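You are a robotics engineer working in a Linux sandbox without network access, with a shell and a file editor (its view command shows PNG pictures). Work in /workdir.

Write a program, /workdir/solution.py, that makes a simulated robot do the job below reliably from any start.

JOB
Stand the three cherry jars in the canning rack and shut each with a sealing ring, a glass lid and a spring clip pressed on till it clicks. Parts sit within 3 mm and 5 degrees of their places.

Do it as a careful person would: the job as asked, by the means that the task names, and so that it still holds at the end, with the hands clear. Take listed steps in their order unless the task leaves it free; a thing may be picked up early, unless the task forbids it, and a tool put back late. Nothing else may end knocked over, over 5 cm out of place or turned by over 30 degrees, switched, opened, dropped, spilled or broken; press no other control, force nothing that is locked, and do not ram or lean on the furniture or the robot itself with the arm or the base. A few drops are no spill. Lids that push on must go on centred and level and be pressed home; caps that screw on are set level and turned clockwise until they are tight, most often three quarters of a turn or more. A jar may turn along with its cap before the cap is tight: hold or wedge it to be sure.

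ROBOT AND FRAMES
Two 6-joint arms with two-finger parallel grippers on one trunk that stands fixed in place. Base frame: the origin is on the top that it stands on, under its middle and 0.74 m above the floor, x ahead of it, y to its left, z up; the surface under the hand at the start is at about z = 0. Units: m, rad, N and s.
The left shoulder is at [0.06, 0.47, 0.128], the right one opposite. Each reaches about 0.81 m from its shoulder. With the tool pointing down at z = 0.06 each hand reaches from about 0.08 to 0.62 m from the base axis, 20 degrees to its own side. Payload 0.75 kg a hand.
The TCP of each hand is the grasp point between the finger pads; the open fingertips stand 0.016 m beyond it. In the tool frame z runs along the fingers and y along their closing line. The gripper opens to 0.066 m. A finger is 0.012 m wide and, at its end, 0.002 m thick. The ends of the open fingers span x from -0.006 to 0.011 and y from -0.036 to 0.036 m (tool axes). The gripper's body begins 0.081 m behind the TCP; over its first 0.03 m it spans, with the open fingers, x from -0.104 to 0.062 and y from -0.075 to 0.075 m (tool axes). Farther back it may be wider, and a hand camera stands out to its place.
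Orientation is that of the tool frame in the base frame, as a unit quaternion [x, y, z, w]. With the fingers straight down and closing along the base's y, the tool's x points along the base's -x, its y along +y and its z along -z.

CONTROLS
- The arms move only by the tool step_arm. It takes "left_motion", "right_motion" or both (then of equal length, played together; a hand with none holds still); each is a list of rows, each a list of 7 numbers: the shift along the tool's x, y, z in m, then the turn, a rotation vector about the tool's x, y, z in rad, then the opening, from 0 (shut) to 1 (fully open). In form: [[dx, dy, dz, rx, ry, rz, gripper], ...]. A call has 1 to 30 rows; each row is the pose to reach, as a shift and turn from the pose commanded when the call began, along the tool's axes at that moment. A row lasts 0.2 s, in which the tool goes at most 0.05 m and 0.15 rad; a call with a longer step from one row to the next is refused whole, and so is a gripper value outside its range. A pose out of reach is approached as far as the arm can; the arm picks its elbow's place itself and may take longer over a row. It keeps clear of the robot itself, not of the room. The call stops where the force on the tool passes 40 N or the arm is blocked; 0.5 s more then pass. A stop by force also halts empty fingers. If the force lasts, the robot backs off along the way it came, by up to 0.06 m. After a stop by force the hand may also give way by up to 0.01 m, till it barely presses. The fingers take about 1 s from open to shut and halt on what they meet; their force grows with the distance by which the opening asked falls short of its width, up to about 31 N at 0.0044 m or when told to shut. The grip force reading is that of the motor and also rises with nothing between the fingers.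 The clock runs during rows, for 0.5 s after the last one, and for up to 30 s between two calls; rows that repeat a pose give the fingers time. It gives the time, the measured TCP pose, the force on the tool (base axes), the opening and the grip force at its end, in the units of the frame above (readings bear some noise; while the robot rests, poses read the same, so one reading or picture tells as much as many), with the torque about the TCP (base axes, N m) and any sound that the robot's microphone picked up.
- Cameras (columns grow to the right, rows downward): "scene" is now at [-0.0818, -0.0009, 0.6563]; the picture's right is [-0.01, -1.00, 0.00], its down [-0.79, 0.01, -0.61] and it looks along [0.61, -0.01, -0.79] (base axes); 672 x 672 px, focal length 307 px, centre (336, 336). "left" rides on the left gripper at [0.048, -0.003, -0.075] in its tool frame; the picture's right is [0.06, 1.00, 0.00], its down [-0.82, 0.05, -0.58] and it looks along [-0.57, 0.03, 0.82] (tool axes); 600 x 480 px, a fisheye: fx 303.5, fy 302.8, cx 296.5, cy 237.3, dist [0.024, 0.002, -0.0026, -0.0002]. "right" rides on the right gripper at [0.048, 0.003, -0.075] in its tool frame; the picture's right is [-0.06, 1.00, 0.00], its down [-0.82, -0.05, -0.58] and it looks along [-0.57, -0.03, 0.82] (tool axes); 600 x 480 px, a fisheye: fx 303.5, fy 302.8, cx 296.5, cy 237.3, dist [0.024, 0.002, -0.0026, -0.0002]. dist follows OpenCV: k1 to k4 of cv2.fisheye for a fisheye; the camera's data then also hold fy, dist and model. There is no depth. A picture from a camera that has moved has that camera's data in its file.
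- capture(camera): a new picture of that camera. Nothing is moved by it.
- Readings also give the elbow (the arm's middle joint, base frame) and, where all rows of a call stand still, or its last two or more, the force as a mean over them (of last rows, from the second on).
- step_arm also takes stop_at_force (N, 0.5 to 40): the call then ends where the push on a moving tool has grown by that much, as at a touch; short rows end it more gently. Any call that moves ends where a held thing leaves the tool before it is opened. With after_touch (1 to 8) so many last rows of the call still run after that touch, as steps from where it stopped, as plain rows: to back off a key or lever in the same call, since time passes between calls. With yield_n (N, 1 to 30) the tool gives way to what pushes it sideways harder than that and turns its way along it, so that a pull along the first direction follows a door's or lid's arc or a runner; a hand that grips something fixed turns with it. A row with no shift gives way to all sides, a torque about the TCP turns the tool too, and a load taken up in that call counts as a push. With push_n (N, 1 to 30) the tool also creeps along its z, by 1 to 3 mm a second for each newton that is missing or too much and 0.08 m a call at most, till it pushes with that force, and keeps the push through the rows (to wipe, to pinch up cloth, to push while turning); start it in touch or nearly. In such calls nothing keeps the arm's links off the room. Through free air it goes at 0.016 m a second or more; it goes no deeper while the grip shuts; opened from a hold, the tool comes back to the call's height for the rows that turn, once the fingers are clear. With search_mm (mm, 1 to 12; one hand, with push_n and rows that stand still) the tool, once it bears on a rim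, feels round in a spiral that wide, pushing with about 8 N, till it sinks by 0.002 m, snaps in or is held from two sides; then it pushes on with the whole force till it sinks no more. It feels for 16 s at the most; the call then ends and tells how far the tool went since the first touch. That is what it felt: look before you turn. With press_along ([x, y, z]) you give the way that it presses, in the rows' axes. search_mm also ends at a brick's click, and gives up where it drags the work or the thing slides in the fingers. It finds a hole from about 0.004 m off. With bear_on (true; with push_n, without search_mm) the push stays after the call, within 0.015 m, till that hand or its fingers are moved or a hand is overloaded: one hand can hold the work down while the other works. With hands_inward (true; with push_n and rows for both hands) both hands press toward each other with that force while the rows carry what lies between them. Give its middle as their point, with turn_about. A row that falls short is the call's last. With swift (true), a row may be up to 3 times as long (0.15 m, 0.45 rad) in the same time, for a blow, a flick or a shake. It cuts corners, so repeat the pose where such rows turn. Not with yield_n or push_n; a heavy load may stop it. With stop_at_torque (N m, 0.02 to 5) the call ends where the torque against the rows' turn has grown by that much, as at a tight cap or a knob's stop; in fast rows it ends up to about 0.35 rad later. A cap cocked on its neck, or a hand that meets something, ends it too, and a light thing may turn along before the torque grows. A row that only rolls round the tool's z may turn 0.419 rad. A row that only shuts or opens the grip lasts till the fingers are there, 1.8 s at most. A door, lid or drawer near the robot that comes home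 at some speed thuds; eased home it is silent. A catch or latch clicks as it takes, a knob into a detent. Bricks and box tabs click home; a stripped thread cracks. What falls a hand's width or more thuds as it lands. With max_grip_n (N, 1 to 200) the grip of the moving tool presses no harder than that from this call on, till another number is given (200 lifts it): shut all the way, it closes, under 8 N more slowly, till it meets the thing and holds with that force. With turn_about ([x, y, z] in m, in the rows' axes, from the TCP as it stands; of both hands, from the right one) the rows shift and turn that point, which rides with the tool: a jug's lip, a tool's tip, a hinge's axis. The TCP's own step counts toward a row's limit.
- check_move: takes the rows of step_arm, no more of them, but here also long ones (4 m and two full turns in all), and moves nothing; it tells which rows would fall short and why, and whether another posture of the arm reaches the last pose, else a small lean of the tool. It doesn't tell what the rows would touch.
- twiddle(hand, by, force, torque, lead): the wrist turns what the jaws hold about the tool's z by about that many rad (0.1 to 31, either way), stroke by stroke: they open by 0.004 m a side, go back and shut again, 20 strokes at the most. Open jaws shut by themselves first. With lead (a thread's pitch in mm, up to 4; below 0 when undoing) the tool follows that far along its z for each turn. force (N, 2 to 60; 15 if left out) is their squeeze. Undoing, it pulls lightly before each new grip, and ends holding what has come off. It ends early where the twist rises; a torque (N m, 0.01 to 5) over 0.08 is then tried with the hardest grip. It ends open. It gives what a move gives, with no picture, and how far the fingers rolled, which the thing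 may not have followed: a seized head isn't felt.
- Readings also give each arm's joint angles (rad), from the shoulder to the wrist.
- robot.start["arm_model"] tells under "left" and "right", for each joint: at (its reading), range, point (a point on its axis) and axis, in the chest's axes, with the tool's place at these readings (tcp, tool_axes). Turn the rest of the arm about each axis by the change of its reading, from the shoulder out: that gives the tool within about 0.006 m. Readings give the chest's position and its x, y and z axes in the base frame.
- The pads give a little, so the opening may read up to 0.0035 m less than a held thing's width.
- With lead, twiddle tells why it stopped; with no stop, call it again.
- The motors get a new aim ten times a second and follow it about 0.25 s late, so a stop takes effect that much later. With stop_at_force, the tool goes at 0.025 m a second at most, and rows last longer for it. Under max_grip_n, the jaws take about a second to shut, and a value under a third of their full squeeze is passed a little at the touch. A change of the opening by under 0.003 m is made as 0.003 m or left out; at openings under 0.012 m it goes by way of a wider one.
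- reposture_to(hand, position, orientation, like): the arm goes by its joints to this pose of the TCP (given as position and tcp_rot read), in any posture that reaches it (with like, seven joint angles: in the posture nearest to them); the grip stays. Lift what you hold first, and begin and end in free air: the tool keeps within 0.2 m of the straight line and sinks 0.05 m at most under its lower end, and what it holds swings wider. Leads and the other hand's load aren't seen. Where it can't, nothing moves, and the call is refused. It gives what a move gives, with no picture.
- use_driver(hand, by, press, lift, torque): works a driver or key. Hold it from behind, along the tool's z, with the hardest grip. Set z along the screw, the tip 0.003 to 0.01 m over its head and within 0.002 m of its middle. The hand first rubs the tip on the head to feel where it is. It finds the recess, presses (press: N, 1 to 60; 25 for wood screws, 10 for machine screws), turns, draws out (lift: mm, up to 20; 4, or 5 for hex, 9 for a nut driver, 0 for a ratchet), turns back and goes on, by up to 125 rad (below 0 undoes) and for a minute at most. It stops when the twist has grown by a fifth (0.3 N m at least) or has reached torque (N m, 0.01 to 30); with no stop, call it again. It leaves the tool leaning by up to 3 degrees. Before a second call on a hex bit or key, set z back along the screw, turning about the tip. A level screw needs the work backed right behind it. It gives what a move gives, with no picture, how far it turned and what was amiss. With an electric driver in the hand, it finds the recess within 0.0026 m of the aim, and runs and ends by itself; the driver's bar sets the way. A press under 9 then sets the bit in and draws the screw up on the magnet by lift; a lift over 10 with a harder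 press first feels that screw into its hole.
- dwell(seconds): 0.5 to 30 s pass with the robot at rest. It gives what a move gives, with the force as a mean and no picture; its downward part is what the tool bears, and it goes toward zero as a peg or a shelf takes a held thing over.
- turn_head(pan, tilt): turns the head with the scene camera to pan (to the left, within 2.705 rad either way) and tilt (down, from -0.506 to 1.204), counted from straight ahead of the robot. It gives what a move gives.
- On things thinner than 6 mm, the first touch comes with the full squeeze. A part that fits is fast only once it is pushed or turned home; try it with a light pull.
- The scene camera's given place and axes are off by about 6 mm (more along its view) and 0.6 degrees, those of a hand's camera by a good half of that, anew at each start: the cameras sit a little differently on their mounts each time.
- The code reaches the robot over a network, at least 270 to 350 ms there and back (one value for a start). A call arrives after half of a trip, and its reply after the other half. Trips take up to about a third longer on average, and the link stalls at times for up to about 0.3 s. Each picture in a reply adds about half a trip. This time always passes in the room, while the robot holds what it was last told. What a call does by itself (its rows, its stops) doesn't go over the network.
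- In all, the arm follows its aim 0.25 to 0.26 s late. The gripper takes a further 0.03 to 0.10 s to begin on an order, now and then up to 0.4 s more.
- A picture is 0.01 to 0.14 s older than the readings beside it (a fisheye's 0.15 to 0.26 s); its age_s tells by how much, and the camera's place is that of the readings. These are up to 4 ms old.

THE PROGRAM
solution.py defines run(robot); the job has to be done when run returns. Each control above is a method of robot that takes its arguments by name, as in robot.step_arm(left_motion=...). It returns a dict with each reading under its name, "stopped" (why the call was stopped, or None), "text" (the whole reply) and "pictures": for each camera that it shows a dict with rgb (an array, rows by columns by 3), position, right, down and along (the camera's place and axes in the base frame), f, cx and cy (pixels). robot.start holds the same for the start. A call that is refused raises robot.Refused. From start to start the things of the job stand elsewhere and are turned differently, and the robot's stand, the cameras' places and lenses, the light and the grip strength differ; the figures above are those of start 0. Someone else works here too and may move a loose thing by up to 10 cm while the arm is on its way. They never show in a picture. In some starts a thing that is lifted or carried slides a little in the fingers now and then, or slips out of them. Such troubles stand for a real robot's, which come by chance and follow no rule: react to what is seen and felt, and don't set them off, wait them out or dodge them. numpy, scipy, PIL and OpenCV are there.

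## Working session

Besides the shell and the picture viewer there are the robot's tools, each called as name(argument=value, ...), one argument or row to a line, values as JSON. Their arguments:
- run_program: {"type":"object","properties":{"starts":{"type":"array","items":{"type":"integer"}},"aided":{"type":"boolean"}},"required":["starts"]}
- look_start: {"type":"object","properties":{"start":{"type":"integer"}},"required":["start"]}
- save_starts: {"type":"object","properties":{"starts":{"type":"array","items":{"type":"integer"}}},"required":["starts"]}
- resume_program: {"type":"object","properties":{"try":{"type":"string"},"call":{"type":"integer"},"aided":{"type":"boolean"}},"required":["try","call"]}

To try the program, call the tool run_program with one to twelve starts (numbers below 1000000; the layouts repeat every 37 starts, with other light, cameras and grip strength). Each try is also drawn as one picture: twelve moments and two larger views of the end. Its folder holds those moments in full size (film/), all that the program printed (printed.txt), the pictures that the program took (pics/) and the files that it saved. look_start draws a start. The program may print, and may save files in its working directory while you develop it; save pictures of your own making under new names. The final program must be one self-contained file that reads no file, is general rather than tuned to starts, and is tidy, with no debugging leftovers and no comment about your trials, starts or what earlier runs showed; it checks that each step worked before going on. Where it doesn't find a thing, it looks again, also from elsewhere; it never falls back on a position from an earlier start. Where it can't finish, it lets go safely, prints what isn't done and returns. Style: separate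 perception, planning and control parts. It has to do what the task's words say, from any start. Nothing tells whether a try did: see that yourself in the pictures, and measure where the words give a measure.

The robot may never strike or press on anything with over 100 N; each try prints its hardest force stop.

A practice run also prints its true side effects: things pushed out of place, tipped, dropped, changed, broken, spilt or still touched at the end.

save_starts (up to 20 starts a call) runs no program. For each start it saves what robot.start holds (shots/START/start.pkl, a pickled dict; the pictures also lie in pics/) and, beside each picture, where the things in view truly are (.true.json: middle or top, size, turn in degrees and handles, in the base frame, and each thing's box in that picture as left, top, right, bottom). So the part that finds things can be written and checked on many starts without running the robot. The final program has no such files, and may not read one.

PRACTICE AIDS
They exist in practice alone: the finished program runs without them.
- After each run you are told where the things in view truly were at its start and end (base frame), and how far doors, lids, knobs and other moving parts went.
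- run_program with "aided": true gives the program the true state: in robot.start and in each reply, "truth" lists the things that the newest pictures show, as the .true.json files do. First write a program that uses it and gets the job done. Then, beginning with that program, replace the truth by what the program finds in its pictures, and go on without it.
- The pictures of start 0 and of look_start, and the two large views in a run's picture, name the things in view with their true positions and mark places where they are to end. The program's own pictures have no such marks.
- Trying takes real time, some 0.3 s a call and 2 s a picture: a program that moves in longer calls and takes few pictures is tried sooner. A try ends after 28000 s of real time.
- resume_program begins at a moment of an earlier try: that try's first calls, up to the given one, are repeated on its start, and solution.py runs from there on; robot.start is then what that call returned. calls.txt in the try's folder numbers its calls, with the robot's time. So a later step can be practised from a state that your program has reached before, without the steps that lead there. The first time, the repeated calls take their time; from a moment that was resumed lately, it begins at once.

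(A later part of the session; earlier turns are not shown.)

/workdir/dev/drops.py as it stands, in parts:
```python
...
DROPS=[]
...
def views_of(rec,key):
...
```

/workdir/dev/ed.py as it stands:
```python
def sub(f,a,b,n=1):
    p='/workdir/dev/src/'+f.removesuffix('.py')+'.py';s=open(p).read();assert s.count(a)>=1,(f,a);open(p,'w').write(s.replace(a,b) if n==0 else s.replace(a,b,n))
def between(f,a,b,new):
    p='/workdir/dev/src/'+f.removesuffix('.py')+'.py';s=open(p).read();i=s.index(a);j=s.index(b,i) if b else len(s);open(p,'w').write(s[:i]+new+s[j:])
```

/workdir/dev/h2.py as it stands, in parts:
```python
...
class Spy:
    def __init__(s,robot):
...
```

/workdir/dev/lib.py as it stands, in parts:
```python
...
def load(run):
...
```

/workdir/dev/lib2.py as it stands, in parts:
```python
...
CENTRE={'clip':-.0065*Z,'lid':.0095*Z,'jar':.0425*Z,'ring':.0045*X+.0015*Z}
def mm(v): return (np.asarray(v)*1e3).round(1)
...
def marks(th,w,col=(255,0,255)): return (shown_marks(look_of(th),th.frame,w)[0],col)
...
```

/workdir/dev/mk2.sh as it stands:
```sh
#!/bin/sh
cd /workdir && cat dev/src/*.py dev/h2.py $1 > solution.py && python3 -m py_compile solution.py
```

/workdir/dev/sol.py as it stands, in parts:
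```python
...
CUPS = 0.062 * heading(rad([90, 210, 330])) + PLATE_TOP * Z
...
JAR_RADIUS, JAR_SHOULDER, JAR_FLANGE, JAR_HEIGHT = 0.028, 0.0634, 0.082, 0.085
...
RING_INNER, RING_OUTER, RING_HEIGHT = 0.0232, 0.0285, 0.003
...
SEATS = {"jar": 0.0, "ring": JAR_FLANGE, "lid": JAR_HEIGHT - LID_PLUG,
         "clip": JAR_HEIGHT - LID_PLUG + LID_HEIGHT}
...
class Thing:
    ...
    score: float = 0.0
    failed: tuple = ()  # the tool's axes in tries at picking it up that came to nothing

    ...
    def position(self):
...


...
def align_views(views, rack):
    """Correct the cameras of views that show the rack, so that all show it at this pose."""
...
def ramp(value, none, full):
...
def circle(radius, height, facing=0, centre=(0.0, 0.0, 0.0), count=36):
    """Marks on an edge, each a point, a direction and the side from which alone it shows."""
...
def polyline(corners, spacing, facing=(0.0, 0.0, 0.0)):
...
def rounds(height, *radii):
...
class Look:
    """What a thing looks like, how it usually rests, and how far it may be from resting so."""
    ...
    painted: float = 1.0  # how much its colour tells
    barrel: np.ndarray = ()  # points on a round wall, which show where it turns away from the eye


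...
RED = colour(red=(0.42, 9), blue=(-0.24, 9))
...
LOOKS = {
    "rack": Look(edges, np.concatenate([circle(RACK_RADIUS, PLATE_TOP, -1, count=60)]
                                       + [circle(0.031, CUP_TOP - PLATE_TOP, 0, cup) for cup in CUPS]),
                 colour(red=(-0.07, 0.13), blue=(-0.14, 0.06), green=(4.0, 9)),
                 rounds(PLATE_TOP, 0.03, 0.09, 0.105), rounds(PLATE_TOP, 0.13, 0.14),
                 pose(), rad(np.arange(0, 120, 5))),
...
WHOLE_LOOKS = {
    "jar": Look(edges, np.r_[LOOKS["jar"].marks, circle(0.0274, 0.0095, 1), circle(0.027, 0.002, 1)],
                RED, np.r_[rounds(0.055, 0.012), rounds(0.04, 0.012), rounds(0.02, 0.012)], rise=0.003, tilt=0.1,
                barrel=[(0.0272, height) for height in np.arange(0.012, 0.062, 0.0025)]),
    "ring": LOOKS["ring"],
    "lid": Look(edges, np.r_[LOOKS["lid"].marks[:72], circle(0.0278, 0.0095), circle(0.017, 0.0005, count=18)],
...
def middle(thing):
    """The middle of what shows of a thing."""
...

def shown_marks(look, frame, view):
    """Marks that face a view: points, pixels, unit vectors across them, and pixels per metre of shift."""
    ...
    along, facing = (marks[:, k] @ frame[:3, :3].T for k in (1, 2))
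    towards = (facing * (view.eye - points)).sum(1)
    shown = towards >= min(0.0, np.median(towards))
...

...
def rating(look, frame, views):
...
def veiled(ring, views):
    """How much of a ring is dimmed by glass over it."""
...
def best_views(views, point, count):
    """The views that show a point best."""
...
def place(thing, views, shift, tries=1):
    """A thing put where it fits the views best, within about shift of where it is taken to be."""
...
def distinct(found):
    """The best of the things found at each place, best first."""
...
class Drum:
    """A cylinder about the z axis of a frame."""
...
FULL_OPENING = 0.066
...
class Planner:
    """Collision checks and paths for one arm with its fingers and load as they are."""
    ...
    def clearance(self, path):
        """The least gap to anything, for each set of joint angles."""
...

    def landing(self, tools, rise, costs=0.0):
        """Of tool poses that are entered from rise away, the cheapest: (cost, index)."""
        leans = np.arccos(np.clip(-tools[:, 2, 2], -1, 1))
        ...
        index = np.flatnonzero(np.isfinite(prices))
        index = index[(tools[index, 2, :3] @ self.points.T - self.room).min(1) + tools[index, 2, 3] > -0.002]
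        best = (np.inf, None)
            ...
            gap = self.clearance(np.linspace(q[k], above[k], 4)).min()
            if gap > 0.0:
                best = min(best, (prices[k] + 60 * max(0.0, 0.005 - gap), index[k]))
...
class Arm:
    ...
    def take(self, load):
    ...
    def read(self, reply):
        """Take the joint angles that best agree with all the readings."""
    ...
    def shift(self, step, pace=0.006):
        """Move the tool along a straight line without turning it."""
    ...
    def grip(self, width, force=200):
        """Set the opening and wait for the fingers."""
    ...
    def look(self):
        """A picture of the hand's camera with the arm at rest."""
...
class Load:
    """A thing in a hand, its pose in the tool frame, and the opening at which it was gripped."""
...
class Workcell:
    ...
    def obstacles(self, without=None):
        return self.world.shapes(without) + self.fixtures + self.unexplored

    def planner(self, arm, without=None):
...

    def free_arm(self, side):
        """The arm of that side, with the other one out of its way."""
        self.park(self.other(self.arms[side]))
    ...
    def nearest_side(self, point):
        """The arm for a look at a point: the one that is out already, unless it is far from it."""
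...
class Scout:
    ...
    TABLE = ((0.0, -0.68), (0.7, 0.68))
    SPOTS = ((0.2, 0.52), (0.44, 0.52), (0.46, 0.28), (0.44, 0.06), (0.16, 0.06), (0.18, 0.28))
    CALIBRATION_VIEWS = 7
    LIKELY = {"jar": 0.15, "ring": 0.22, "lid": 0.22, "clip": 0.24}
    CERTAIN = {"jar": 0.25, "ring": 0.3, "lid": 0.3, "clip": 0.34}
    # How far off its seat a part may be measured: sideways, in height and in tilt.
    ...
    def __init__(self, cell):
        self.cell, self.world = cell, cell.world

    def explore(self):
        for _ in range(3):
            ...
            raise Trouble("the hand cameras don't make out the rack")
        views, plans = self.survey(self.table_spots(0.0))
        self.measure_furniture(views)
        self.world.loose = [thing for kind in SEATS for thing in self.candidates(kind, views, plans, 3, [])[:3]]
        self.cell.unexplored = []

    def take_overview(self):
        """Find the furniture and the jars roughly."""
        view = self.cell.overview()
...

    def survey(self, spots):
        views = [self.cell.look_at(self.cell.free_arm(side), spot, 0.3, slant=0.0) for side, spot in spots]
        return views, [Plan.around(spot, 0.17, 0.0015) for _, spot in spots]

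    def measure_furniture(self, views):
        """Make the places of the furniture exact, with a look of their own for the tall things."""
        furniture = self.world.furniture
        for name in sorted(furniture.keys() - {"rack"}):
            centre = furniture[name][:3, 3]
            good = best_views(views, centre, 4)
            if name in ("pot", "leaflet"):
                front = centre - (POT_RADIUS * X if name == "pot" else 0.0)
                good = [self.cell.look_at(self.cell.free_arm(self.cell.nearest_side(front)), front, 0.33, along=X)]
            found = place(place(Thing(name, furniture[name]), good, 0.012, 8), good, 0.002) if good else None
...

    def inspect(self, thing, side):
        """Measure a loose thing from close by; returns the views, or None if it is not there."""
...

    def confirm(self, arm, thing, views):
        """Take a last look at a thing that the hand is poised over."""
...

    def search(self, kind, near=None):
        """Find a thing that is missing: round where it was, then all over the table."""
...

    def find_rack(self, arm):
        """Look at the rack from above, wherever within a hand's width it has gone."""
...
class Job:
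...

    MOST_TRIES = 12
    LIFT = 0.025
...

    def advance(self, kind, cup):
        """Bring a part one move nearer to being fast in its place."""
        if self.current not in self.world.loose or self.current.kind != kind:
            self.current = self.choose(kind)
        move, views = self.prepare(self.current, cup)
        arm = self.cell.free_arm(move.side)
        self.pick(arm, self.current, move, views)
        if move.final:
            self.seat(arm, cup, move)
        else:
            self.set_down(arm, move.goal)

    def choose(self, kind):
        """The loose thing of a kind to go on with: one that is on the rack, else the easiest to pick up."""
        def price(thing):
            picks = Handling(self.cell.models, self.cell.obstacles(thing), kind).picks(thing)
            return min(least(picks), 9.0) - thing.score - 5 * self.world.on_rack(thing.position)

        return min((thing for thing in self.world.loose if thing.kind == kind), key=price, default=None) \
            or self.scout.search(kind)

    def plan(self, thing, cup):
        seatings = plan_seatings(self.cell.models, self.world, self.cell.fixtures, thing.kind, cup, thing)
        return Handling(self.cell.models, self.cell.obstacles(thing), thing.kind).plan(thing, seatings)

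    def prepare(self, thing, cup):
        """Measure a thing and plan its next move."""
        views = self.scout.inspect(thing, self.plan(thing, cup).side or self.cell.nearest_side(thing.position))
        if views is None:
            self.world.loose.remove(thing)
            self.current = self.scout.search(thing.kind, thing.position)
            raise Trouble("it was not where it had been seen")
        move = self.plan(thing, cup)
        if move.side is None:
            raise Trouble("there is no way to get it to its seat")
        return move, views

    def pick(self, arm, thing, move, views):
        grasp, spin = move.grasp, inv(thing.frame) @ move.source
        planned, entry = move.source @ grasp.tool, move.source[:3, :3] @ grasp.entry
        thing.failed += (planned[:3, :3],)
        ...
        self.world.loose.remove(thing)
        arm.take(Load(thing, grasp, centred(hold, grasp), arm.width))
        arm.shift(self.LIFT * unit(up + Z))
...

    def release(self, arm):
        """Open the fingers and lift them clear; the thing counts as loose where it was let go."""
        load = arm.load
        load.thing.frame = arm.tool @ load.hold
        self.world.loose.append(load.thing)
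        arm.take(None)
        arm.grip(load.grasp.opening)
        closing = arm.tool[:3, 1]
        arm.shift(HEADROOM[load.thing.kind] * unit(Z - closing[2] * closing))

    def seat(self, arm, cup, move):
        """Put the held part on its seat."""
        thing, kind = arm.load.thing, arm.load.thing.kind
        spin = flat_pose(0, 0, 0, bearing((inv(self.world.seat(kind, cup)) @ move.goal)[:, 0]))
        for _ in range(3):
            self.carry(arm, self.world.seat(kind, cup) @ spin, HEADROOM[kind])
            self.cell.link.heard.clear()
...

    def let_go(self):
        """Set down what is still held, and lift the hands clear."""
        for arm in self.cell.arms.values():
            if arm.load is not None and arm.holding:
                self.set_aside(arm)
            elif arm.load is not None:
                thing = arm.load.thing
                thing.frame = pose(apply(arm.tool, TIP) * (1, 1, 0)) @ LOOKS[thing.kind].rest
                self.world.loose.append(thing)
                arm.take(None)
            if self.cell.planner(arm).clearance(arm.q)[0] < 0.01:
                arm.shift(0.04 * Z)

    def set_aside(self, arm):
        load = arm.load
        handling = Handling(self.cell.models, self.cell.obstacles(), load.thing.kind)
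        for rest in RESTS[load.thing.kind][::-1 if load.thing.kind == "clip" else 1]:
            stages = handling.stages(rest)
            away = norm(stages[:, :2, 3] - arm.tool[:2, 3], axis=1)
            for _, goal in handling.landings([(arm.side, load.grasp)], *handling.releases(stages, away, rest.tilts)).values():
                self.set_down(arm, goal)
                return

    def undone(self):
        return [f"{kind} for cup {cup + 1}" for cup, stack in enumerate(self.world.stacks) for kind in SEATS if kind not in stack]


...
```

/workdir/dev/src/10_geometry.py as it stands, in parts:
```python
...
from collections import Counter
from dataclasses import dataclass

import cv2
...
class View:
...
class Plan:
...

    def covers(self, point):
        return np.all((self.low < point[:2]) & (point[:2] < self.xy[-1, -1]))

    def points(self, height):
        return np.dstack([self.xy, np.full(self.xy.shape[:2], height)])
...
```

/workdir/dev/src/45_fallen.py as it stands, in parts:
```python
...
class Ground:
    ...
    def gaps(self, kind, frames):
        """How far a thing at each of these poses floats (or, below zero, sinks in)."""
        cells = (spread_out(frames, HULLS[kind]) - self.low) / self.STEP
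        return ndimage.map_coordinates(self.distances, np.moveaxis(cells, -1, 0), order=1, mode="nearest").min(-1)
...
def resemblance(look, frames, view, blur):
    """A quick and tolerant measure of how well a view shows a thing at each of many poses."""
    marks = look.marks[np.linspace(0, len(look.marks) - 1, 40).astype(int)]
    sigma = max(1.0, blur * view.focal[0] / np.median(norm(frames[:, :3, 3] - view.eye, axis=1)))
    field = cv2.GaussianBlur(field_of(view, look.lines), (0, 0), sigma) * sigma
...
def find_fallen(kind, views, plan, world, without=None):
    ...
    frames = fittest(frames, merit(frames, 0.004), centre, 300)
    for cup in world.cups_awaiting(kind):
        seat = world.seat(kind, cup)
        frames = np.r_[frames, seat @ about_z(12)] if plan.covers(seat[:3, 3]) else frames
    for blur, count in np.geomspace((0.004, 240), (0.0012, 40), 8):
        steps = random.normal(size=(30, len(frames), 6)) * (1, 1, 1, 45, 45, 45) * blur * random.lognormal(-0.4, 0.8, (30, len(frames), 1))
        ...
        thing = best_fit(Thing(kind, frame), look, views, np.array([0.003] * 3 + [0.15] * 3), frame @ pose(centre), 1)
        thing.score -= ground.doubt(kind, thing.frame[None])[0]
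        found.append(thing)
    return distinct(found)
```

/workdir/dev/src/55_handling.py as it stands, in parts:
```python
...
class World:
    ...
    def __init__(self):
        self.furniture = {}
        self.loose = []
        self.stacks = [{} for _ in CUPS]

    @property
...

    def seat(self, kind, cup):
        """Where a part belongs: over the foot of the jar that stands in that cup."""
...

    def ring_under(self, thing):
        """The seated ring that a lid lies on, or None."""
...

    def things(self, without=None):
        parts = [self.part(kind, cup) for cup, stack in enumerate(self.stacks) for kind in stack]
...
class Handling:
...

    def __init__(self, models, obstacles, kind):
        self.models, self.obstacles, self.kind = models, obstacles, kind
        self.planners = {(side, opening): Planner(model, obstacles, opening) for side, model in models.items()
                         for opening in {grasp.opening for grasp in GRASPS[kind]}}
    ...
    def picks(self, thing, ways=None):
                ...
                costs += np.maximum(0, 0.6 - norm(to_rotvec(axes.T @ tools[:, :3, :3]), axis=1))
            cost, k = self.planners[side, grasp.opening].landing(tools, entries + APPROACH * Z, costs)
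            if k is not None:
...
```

```bash
cd /workdir/dev && cat > f4.py <<'E'
exec(open('/workdir/dev/drops.py').read())
for nm in ('69 624','74 529'):
    r=next(r for r in DROPS if r['name'].startswith(nm));V=views_of(r,'close');W=r['W'];print([list(s) for s in W.stacks],W.cups_awaiting('clip'))
    U=[unexplained(v,W.things()+[Thing(*i) for i in W.furniture.items()]) for v in V]
    cup=min(range(3),key=lambda c:norm((apply(W.rack,CUPS[c])-r['c'])[:2]));S=W.seat('clip',cup)@about_z(36)[:18]
    A=[place(Thing('clip',s),V,.002,3) for s in S];a=max(A,key=by_score);print('usual',np.round([x.score for x in A],2).tolist(),mm(apply(a.frame,CENTRE['clip'])-r['c']))
    print('whole',rating(WHOLE_LOOKS['clip'],a.frame,V),'masked',rating(WHOLE_LOOKS['clip'],a.frame,U),Ground(W,Plan.around(r['c'],.03,.005),None).doubt('clip',a.frame[None]))
E
python3 f4.py; python3 f2.py 69-112,74-685,66-113,66-183 'survey close' 3 1
```

```text
[[], ['jar', 'ring', 'lid'], []] [1]
usual [0.07, 0.06, 0.08, 0.07, 0.09, 0.09, 0.39, 0.39, 0.39, 0.39, 0.06, 0.06, 0.05, 0.05, 0.07, 0.09, 0.09, 0.08] [ 0.7 -1.2 -0.3]
whole 0.3936979406467831 masked 0.2541881123197327 [0.]
[[], ['jar', 'ring'], ['jar', 'ring', 'lid']] [2]
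usual [0.12, 0.07, 0.05, 0.07, 0.03, 0.05, 0.08, 0.32, 0.32, 0.32, 0.32, 0.13, 0.07, 0.07, 0.09, 0.07, 0.09, 0.08] [-0.4 -0.5  0.1]
whole 0.31995412320752487 masked 0.22672579564141276 [0.]
```

View /workdir/v/a.png

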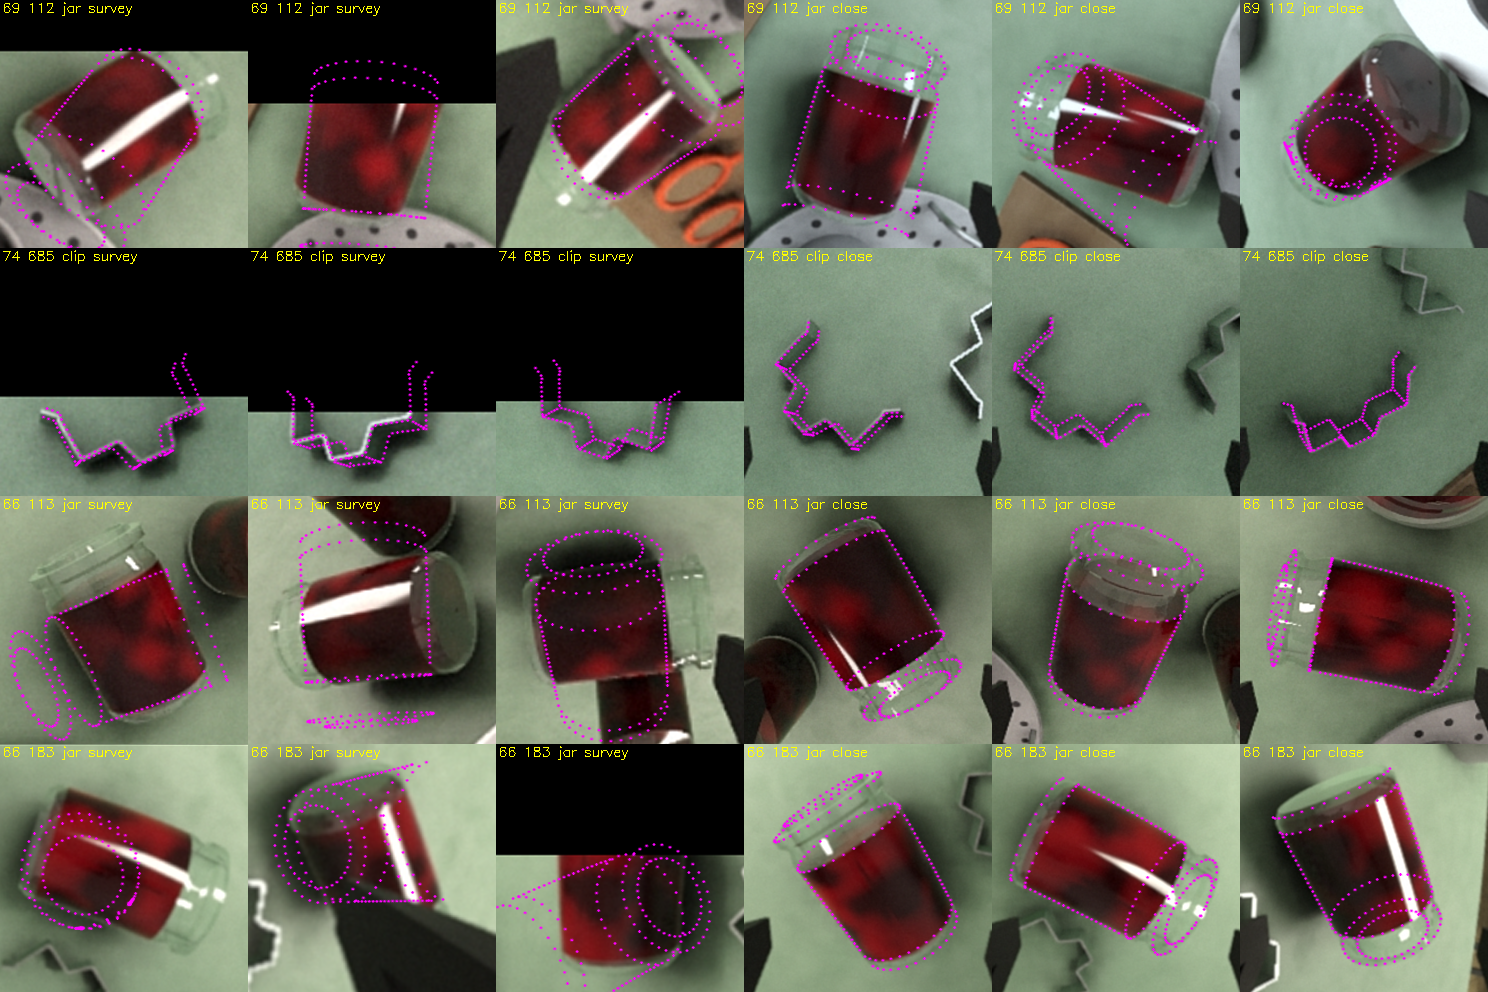

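```bash
cd /workdir && ls shots | wc -l && python3 - <<'E'
import json,glob,numpy as np,cv2
im=np.full((760,1500,3),255,np.uint8);col={'open cherry jar':(0,0,200),'sealing ring':(0,140,255),'glass lid':(0,170,0),'spring clip':(200,0,0),'canning rack':(0,0,0)}
P={}
for f in glob.glob('shots/*/pics/*scene*.true.json')+glob.glob('shots/*/*scene*.true.json'):
    d=json.load(open(f));d=d if isinstance(d,list) else d.get('things',d)
    for t in d:
        c=t.get('centre')
        if c: P.setdefault(t['name'],[]).append(c)
for k,v in P.items():
    v=np.array(v);print(k,len(v),v.min(0),v.max(0))
    for c in v:
        if k in col: cv2.circle(im,(int(750-c[1]*1000),int(660-c[0]*1000)),4,col[k],-1)
for x,y in ((0.2, 0.52), (0.44, 0.52), (0.46, 0.28), (0.44, 0.06), (0.16, 0.06), (0.18, 0.28)):
    for s in (1,-1): cv2.drawMarker(im,(int(750-s*y*1000),int(660-x*1000)),(0,0,0))
for s in (1,-1): cv2.circle(im,(int(750-s*470),600),105,(0,0,0))
cv2.circle(im,(750,660),55,(0,0,0))
cv2.imwrite('v/a.png',cv2.resize(im,None,fx=.6,fy=.6,interpolation=cv2.INTER_AREA))
E
```

```text
37
canning rack 37 [ 0.235 -0.121  0.023] [0.406 0.115 0.023]
open cherry jar 111 [ 0.048 -0.059  0.042] [0.487 0.606 0.042]
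sealing ring 111 [ 0.173 -0.545  0.022] [ 0.372 -0.091  0.022]
glass lid 111 [ 0.029 -0.603  0.01 ] [ 0.582 -0.003  0.018]
spring clip 111 [ 0.121 -0.108  0.007] [0.497 0.576 0.016]
ring board 37 [ 0.237 -0.445  0.011] [ 0.41  -0.18   0.011]
clip board 37 [0.33  0.169 0.019] [0.44  0.423 0.019]
leaflet 29 [ 0.586 -0.103  0.133] [0.673 0.155 0.133]
canning pot 8 [0.628 0.36  0.085] [0.632 0.416 0.085]
```

View /workdir/v/a.png

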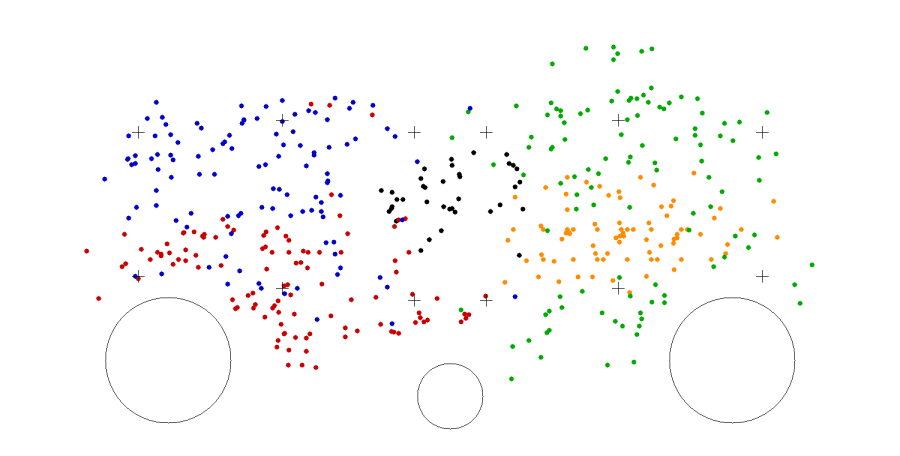

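```bash
cd /workdir && rm -rf dev/src_old5 && cp -r dev/src dev/src_old5 && python3 - <<'E'
exec(open('/workdir/dev/ed.py').read())
# ---- jar wall as plain marks turned to the eye
sub('40_finding','''    barrel: np.ndarray = ()  # points on a round wall, which show where it turns away from the eye
''','''    outline: bool = False  # whether it is round, and marked as it shows from the side of its x
''')
sub('40_finding','''    "jar": Look(edges, np.r_[LOOKS["jar"].marks, circle(0.0274, 0.0095, 1), circle(0.027, 0.002, 1)],
                RED, np.r_[rounds(0.055, 0.012), rounds(0.04, 0.012), rounds(0.02, 0.012)], rise=0.003, tilt=0.1,
                barrel=[(0.0272, height) for height in np.arange(0.012, 0.062, 0.0025)]),
''','''    "jar": Look(edges, np.concatenate([LOOKS["jar"].marks, circle(0.0274, 0.0095, 1), circle(0.027, 0.002, 1)] + [
        polyline([(0.004, y, 0.011), (0.004, y, 0.061)], 0.0025) for y in (-0.027, 0.027)]),
        RED, np.r_[rounds(0.055, 0.012), rounds(0.04, 0.012), rounds(0.02, 0.012)], rise=0.003, tilt=0.1, painted=0.5, outline=True),
''')
between('40_finding','def shown_marks(','    towards = (facing','''def as_marked(look, frames, eye):
    """The same poses of a thing, a round one being turned about its axis to face the eye."""
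    if not look.outline:
        return frames
    local = ((eye - frames[..., :3, 3])[..., None, :] @ frames[..., :3, :3])[..., 0, :]
    return frames @ pose(0 * local, turn(2, bearing(local.T)))


def shown_marks(look, frame, view):
    """Marks that face a view: points, pixels, unit vectors across them, and pixels per metre of shift."""
    frame = as_marked(look, frame, view.eye)
    points = apply(frame, look.marks[:, 0])
    along, facing = (look.marks[:, k] @ frame[:3, :3].T for k in (1, 2))
''')
sub('45_fallen','''    marks = look.marks[np.linspace(0, len(look.marks) - 1, 40).astype(int)]
''','''    marks, frames = look.marks[np.linspace(0, len(look.marks) - 1, 40).astype(int)], as_marked(look, frames, view.eye)
''')
sub('45_fallen','''    for cup in world.cups_awaiting(kind):
        seat = world.seat(kind, cup)
        frames = np.r_[frames, seat @ about_z(12)] if plan.covers(seat[:3, 3]) else frames
''','')
sub('10_geometry','''    def covers(self, point):
        return np.all((self.low < point[:2]) & (point[:2] < self.xy[-1, -1]))

''','')
sub('45_fallen','''spread_out(frames, HULLS[kind]) - self.low)''','''spread_out(frames, np.r_[HULLS[kind], [HULLS[kind].mean(0)]]) - self.low)''')
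sub('45_fallen','''        thing.score -= ground.doubt(kind, thing.frame[None])[0]
''','''        thing.score -= ground.doubt(kind, thing.frame[None])[0]
        if kind == "ring" and thing.frame[2, 2] < 0:
            thing.frame = thing.frame @ pose(RING_HEIGHT * Z, turn(0, np.pi))
''')
sub('10_geometry','''    failed: tuple = ()''','''    guessed: bool = False  # whether it is still unsure which way up it lies
    failed: tuple = ()''')
# ---- world
sub('55_handling','''        self.loose = []
''','''        self.loose = []
        self.missing = None  # a thing that has to be sought, at the place where it was last
''')
between('55_handling','    def ring_under(','    def things(','''    def seats_near(self, thing, reach):
        """The cups that await a thing's kind and whose seat for it lies within reach, seen from above."""
        return [cup for cup in self.cups_awaiting(thing.kind) if thing.position[2] > SEATS[thing.kind]
                and norm((self.seat(thing.kind, cup)[:3, 3] - thing.position)[:2]) < reach]

    def ring_under(self, thing):
        """The seated ring that a lid lies squarely on, or None."""
        return next((self.part("ring", cup) for cup in self.seats_near(thing, 0.003) if thing.kind == "lid"), None)

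''')
sub('70_workcell','''        return self.world.shapes(without) + self.fixtures + self.unexplored
''','''        shapes, missing = self.world.shapes(without) + self.fixtures + self.unexplored, self.world.missing
        if missing is not None:
            shapes.append(Drum(pose(missing.position * (1, 1, 0)), 0.14, 0.0, JAR_HEIGHT if missing.kind == "jar" else 0.04))
        return shapes
''')
sub('70_workcell','''    def free_arm(self, side):
''','''    def open_hand(self, arm):
        """Take the fingers out of the camera's way, if there is room for that."""
        if arm.opening < FULL_OPENING and Planner(arm.model, self.obstacles()).clearance(arm.q)[0] > 0.005:
            arm.grip(FULL_OPENING)

    def free_arm(self, side):
''')
# ---- scout
sub('80_scout','''    SPOTS = ((0.2, 0.52), (0.44, 0.52), (0.46, 0.28), (0.44, 0.06), (0.16, 0.06), (0.18, 0.28))
''','''    SPOTS = ((0.22, 0.53), (0.44, 0.52), (0.5, 0.28), (0.44, 0.06), (0.18, 0.06), (0.09, 0.22), (0.26, 0.3))
    STAGGERS = (0.04, -0.04, 0.0, 0.08, -0.08)
''')
sub('80_scout','"lid": 0.3, "clip": 0.34}','"lid": 0.28, "clip": 0.3}')
sub('80_scout','''        self.cell, self.world = cell, cell.world
''','''        self.cell, self.world = cell, cell.world
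        self.fruitless = Counter()
''')
sub('80_scout','''        views, plans = self.survey(self.table_spots(0.0))
        self.measure_furniture(views)
        self.world.loose = [thing for kind in SEATS for thing in self.candidates(kind, views, plans, 3, [])[:3]]
        self.cell.unexplored = []
''','''        views, plans = self.survey(self.table_spots(0.0))
        self.measure_furniture(views)
        found = {kind: self.candidates(kind, views, plans, 3, []) for kind in SEATS}
        found["jar"] = distinct(found["jar"] + [Thing("jar", jar.frame, jar.score / 2) for jar in self.world.loose])
        self.world.loose = [thing for things in found.values() for thing in things[:3]]
        self.cell.unexplored = []
''')
between('80_scout','    def survey(','    def measure_furniture(','''    def survey(self, spots):
        """Views of those spots that can be looked at, and the plans that they cover."""
        views, plans = [], []
        for side, spot in spots:
            with suppress(Trouble):
                self.cell.open_hand(self.cell.arms[side])
                views.append(self.cell.look_at(self.cell.free_arm(side), spot, 0.3, slant=0.0))
                plans.append(Plan.around(spot, 0.17, 0.0015))
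        if not views:
            raise Trouble("the hands can't look round")
        return views, plans

''')
sub('10_geometry','from dataclasses import dataclass\n','from contextlib import suppress\nfrom dataclasses import dataclass\n')
between('80_scout','    def inspect(','    def confirm(','''    def fallen(self, kind, views, plan, without=None):
        """Likely things of a kind that lie anyhow on a plan, other than those known; best first."""
        known = [middle(thing) for thing in self.world.things(without) if thing.kind == kind]
        return [thing for thing in find_fallen(kind, views, plan, self.world, without)
                if thing.score > 0.75 * self.LIKELY[kind] and all(norm(middle(thing) - other) > 0.025 for other in known)]

    def inspect(self, thing, side):
        """Measure a loose thing from close by; returns the views, or None if it is not there."""
        arm, views = self.cell.free_arm(side), []
        for _ in range(3):
            views.append(self.cell.look_at(arm, middle(thing), 0.17, views))
            if len(views) > 1 + thing.guessed:
                found = self.measure(thing, views)
                if found.score > self.CERTAIN[thing.kind]:
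                    thing.frame, thing.score, thing.guessed = found.frame, found.score, False
                    return views
        return None

    def measure(self, thing, views):
        """The thing as the views show it, at or near the place where it is taken to be."""
        align_views(views, self.world.rack)
        kind, options = thing.kind, [self.fitted(thing, views)]
        if thing.guessed or options[0].score < 1.3 * self.CERTAIN[kind]:
            plan, others = Plan.around(middle(thing), 0.04, 0.001), [other for other in self.world.loose if other is not thing]
            guesses = self.fallen(kind, views, plan, thing)[:1] + self.candidates(kind, views, [plan] * len(views), 1, others)[:1]
            guesses += [Thing(kind, self.world.seat(kind, cup) @ spin) for cup in self.world.seats_near(thing, 0.04)
                        for spin in about_z(9 if kind == "clip" else 1)]
            options = options[thing.guessed:] + [self.fitted(guess, views) for guess in guesses]
        return max(options, key=by_score, default=Thing(kind, thing.frame))

    def fitted(self, thing, views):
        ring = self.world.ring_under(thing)
        if ring is not None:
            # The ring shows more plainly than the glass over it, so the lid is known by veiling the ring.
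            return Thing("lid", thing.frame, ramp(veiled(ring, views), 0.6, 0.8) * 0.5)
        rough = place(thing, views, 0.002, 9)
        return max(place(rough, views, 0.001, 7), rough, key=by_score)

''')
between('80_scout','    def search(','    def find_rack(','''    def search(self, kind):
        """Find a thing that is missing, and count it among the loose ones."""
        try:
            for thing in self.hints(kind) if self.fruitless[kind] < len(self.STAGGERS) else []:
                thing.guessed = True
                self.world.loose.append(thing)
                with suppress(Trouble):
                    if self.inspect(thing, self.cell.nearest_side(thing.position)):
                        return thing
                self.world.loose.remove(thing)
        finally:
            self.world.missing = None
        self.fruitless[kind] += 1
        raise Trouble(f"no {kind} is to be found")

    def hints(self, kind):
        """Guesses at a missing thing: on a seat under the place where it was last, round that, then anywhere."""
        last = self.world.missing
        if last is not None:
            yield from (Thing(kind, self.world.seat(kind, cup)) for cup in self.world.seats_near(last, 0.06))
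            side, foot = self.cell.nearest_side(last.position), last.position * (1, 1, 0)
            views, plans = self.survey([(side, foot + 0.05 * step) for step in spokes(3)])
            align_views(views, self.world.rack)
            yield from distinct(self.candidates(kind, views, plans, 2, self.world.loose)
                                + self.fallen(kind, views, Plan.around(foot, 0.14, 0.005)))[:3]
        views, plans = self.survey(self.table_spots(self.STAGGERS[self.fruitless[kind]]))
        found = self.candidates(kind, views, plans, 2, self.world.loose)
        for view, plan in zip(views, plans):
            found += self.fallen(kind, best_views(views, np.r_[plan.xy.mean((0, 1)), 0.0], 3) or [view], plan)
        yield from distinct(found)[:4]

''')
# ---- job
sub('90_job','MOST_TRIES = 12','MOST_TRIES = 15')
between('90_job','    def advance(','    def pick(','''    def advance(self, kind, cup):
        """Bring a part one move nearer to being fast in its place."""
        if self.world.missing is not None or all(thing.kind != kind for thing in self.world.loose):
            self.recover(kind if self.world.missing is None else self.world.missing.kind)
            return
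        if self.current not in self.world.loose or self.current.kind != kind:
            self.current = self.choose(kind)
        move, views = self.prepare(self.current, cup)
        arm = self.cell.free_arm(move.side)
        self.pick(arm, self.current, move, views)
        if move.final:
            self.seat(arm, cup, move)
        else:
            self.set_down(arm, move.goal)

    def recover(self, kind):
        """Find a missing part; one that has fallen squarely on to a seat may stay there."""
        self.current = thing = self.scout.search(kind)
        for cup in self.world.seats_near(thing, 0.004):
            self.accept(self.cell.free_arm(self.cell.nearest_side(thing.position)), thing, cup)

    def choose(self, kind):
        """The loose thing of a kind to go on with: one that is on the rack, else the easiest to pick up."""
        def price(thing):
            picks = Handling(self.cell.models, self.cell.obstacles(thing), kind).picks(thing)
            return min(least(picks), 9.0) - thing.score - 5 * self.world.on_rack(thing.position)

        return min((thing for thing in self.world.loose if thing.kind == kind), key=price)

    def plan(self, thing, cup):
        """The next move with a thing; where nothing else will do, the fingers may graze what is round it."""
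        seatings = plan_seatings(self.cell.models, self.world, self.cell.fixtures, thing.kind, cup, thing)
        moves = (Handling(self.cell.models, self.cell.obstacles(thing), thing.kind, graze).plan(thing, seatings)
                 for graze in (0.0, 0.002, 0.004))
        return next((move for move in moves if move.side is not None), Move())

    def prepare(self, thing, cup):
        """Measure a thing and plan its next move."""
        views = self.scout.inspect(thing, self.plan(thing, cup).side or self.cell.nearest_side(thing.position))
        if views is None:
            self.world.loose.remove(thing)
            self.world.missing = thing
            raise Trouble("it is not where it was seen")
        move = self.plan(thing, cup)
        if move.side is None:
            self.current = None
            raise Trouble("there is no way to get it to its seat")
        return move, views

''')
sub('90_job','arm.take(Load(thing, grasp, centred(hold, grasp), arm.width))','arm.take(Load(thing, grasp, centred(hold, grasp), arm.width))')
between('90_job','    def release(','    def seat(','''    def release(self, arm):
        """Open the fingers and lift them clear; the thing counts as loose there, or as missing if it had gone."""
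        load = arm.load
        load.thing.frame = arm.tool @ load.hold
        if arm.holding:
            self.world.loose.append(load.thing)
        else:
            self.world.missing = load.thing
        arm.take(None)
        arm.grip(load.grasp.opening)
        closing = arm.tool[:3, 1]
        arm.shift(HEADROOM[load.thing.kind] * unit(Z - closing[2] * closing))
        if self.world.missing is load.thing:
            raise Trouble("it has fallen")

''')
between('90_job','    def let_go(','    def undone(','''    def let_go(self):
        """Set down what is still held, and lift the hands clear."""
        for arm in self.cell.arms.values():
            if arm.load is not None and arm.holding:
                self.set_aside(arm)
            elif arm.load is not None:
                self.release(arm)
            if self.cell.planner(arm).clearance(arm.q)[0] < 0.01:
                with suppress(Trouble):
                    arm.shift(0.04 * Z)

    def set_aside(self, arm):
        """Lay the held thing on a free spot or, failing that, back where it was."""
        load = arm.load
        handling = Handling(self.cell.models, self.cell.obstacles(), load.thing.kind)
        for rest in RESTS[load.thing.kind][::-1 if load.thing.kind == "clip" else 1]:
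            stages = handling.stages(rest)
            away = norm(stages[:, :2, 3] - arm.tool[:2, 3], axis=1)
            for _, goal in handling.landings([(arm.side, load.grasp)], *handling.releases(stages, away, rest.tilts)).values():
                with suppress(Trouble):
                    self.set_down(arm, goal)
                if arm.load is None or not arm.holding:
                    return self.let_go()
        self.set_down(arm, load.thing.frame)

''')
sub('55_handling','''    def __init__(self, models, obstacles, kind):
        self.models, self.obstacles, self.kind = models, obstacles, kind
''','''    def __init__(self, models, obstacles, kind, graze=0.0):
        self.models, self.obstacles, self.kind, self.graze = models, obstacles, kind, graze
''')
sub('55_handling','landing(tools, entries + APPROACH * Z, costs)','landing(tools, entries + APPROACH * Z, costs, self.graze)')
sub('50_planning','''    def landing(self, tools, rise, costs=0.0):
        """Of tool poses that are entered from rise away, the cheapest: (cost, index)."""''','''    def landing(self, tools, rise, costs=0.0, graze=0.0):
        """Of tool poses that are entered from rise away, the cheapest that cuts into nothing by over graze: (cost, index)."""''')
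sub('50_planning','+ tools[index, 2, 3] > -0.002]','+ tools[index, 2, 3] > -0.002 - graze]')
sub('50_planning','            if gap > 0.0:','            if gap > -graze:')
E
sed -i "s/wrap_method(Scout,'search',before=.*/wrap_method(Scout,'search',lambda r,s,kind:T('FOUND',versus(r)),before=lambda s,kind:T('SEARCH',kind,s.world.missing and mm(s.world.missing.position)));wrap_method(Scout,'survey',before=lambda s,spots:T('survey',len(spots)))/" dev/h2.py
sh dev/mk2.sh; cd dev; sed -i 's/    def job(s,k=-1): return \(.*\)$/    def job(s,k=-1): return \1/' lib2.py; OMP_NUM_THREADS=1 timeout 570 python3 f1.py jar close
```

```text
63 308 jar  T 98 z 43 | -                               | #0 0.30 e 1 t 97 fp 0.11 9s    
63 113 jar  T  0 z 52 | -                               | #0 0.43 e 0 t  0 fp 0.21 11s   
64 214 jar  T 89 z 28 | -                               | #0 0.37 e 1 t 88 fp 0.16 10s   
65 157 jar  T  0 z 52 | -                               | #0 0.41 e 1 t  0 fp 0.22 12s   
65 353 jar  T 89 z 28 | -                               | #0 0.37 e 2 t 89 fp 0.14 10s   
66 113 jar  T 88 z 27 | -                               | #0 0.38 e 1 t 88 fp 0.10 8s    
66 183 jar  T 88 z 27 | -                               | #0 0.39 e 2 t 88 fp 0.15 8s    
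67 180 jar  T  0 z 42 | -                               | #0 0.50 e 0 t  0 fp 0.30 9s    
68 112 jar  T 88 z 27 | -                               | #0 0.36 e 2 t 87 fp 0.15 10s   
68 182 jar  T 89 z 28 | -                               | #0 0.35 e 2 t 88 fp 0.14 10s   
69 112 jar  T 89 z 28 | -                               | #0 0.38 e 2 t 89 fp 0.15 11s   
69 216 jar  T  0 z 52 | -                               | #0 0.37 e 1 t  0 fp 0.19 12s   
70 125 jar  T  0 z 72 | -                               | #0 0.39 e 0 t  0 fp 0.18 13s   
70 195 jar  T 90 z 27 | -                               | #0 0.43 e 0 t 90 fp 0.15 12s   
71 113 jar  T  0 z 42 | -                               | #0 0.54 e 0 t  0 fp 0.28 12s   
72 112 jar  T  0 z 42 | -                               | #0 0.51 e 2 t  0 fp 0.26 12s   
72 180 jar  T 88 z 27 | -                               | #0 0.41 e 1 t 88 fp 0.10 12s   
74 177 jar  T 88 z 27 | -                               | #0 0.31 e 1 t 87 fp 0.15 12s   Traceback (most recent call last):
  File "<stdin>", line 44, in <module>
  File "<string>", line 2, in sub
AssertionError: ('10_geometry', '    failed: tuple = ()')
```

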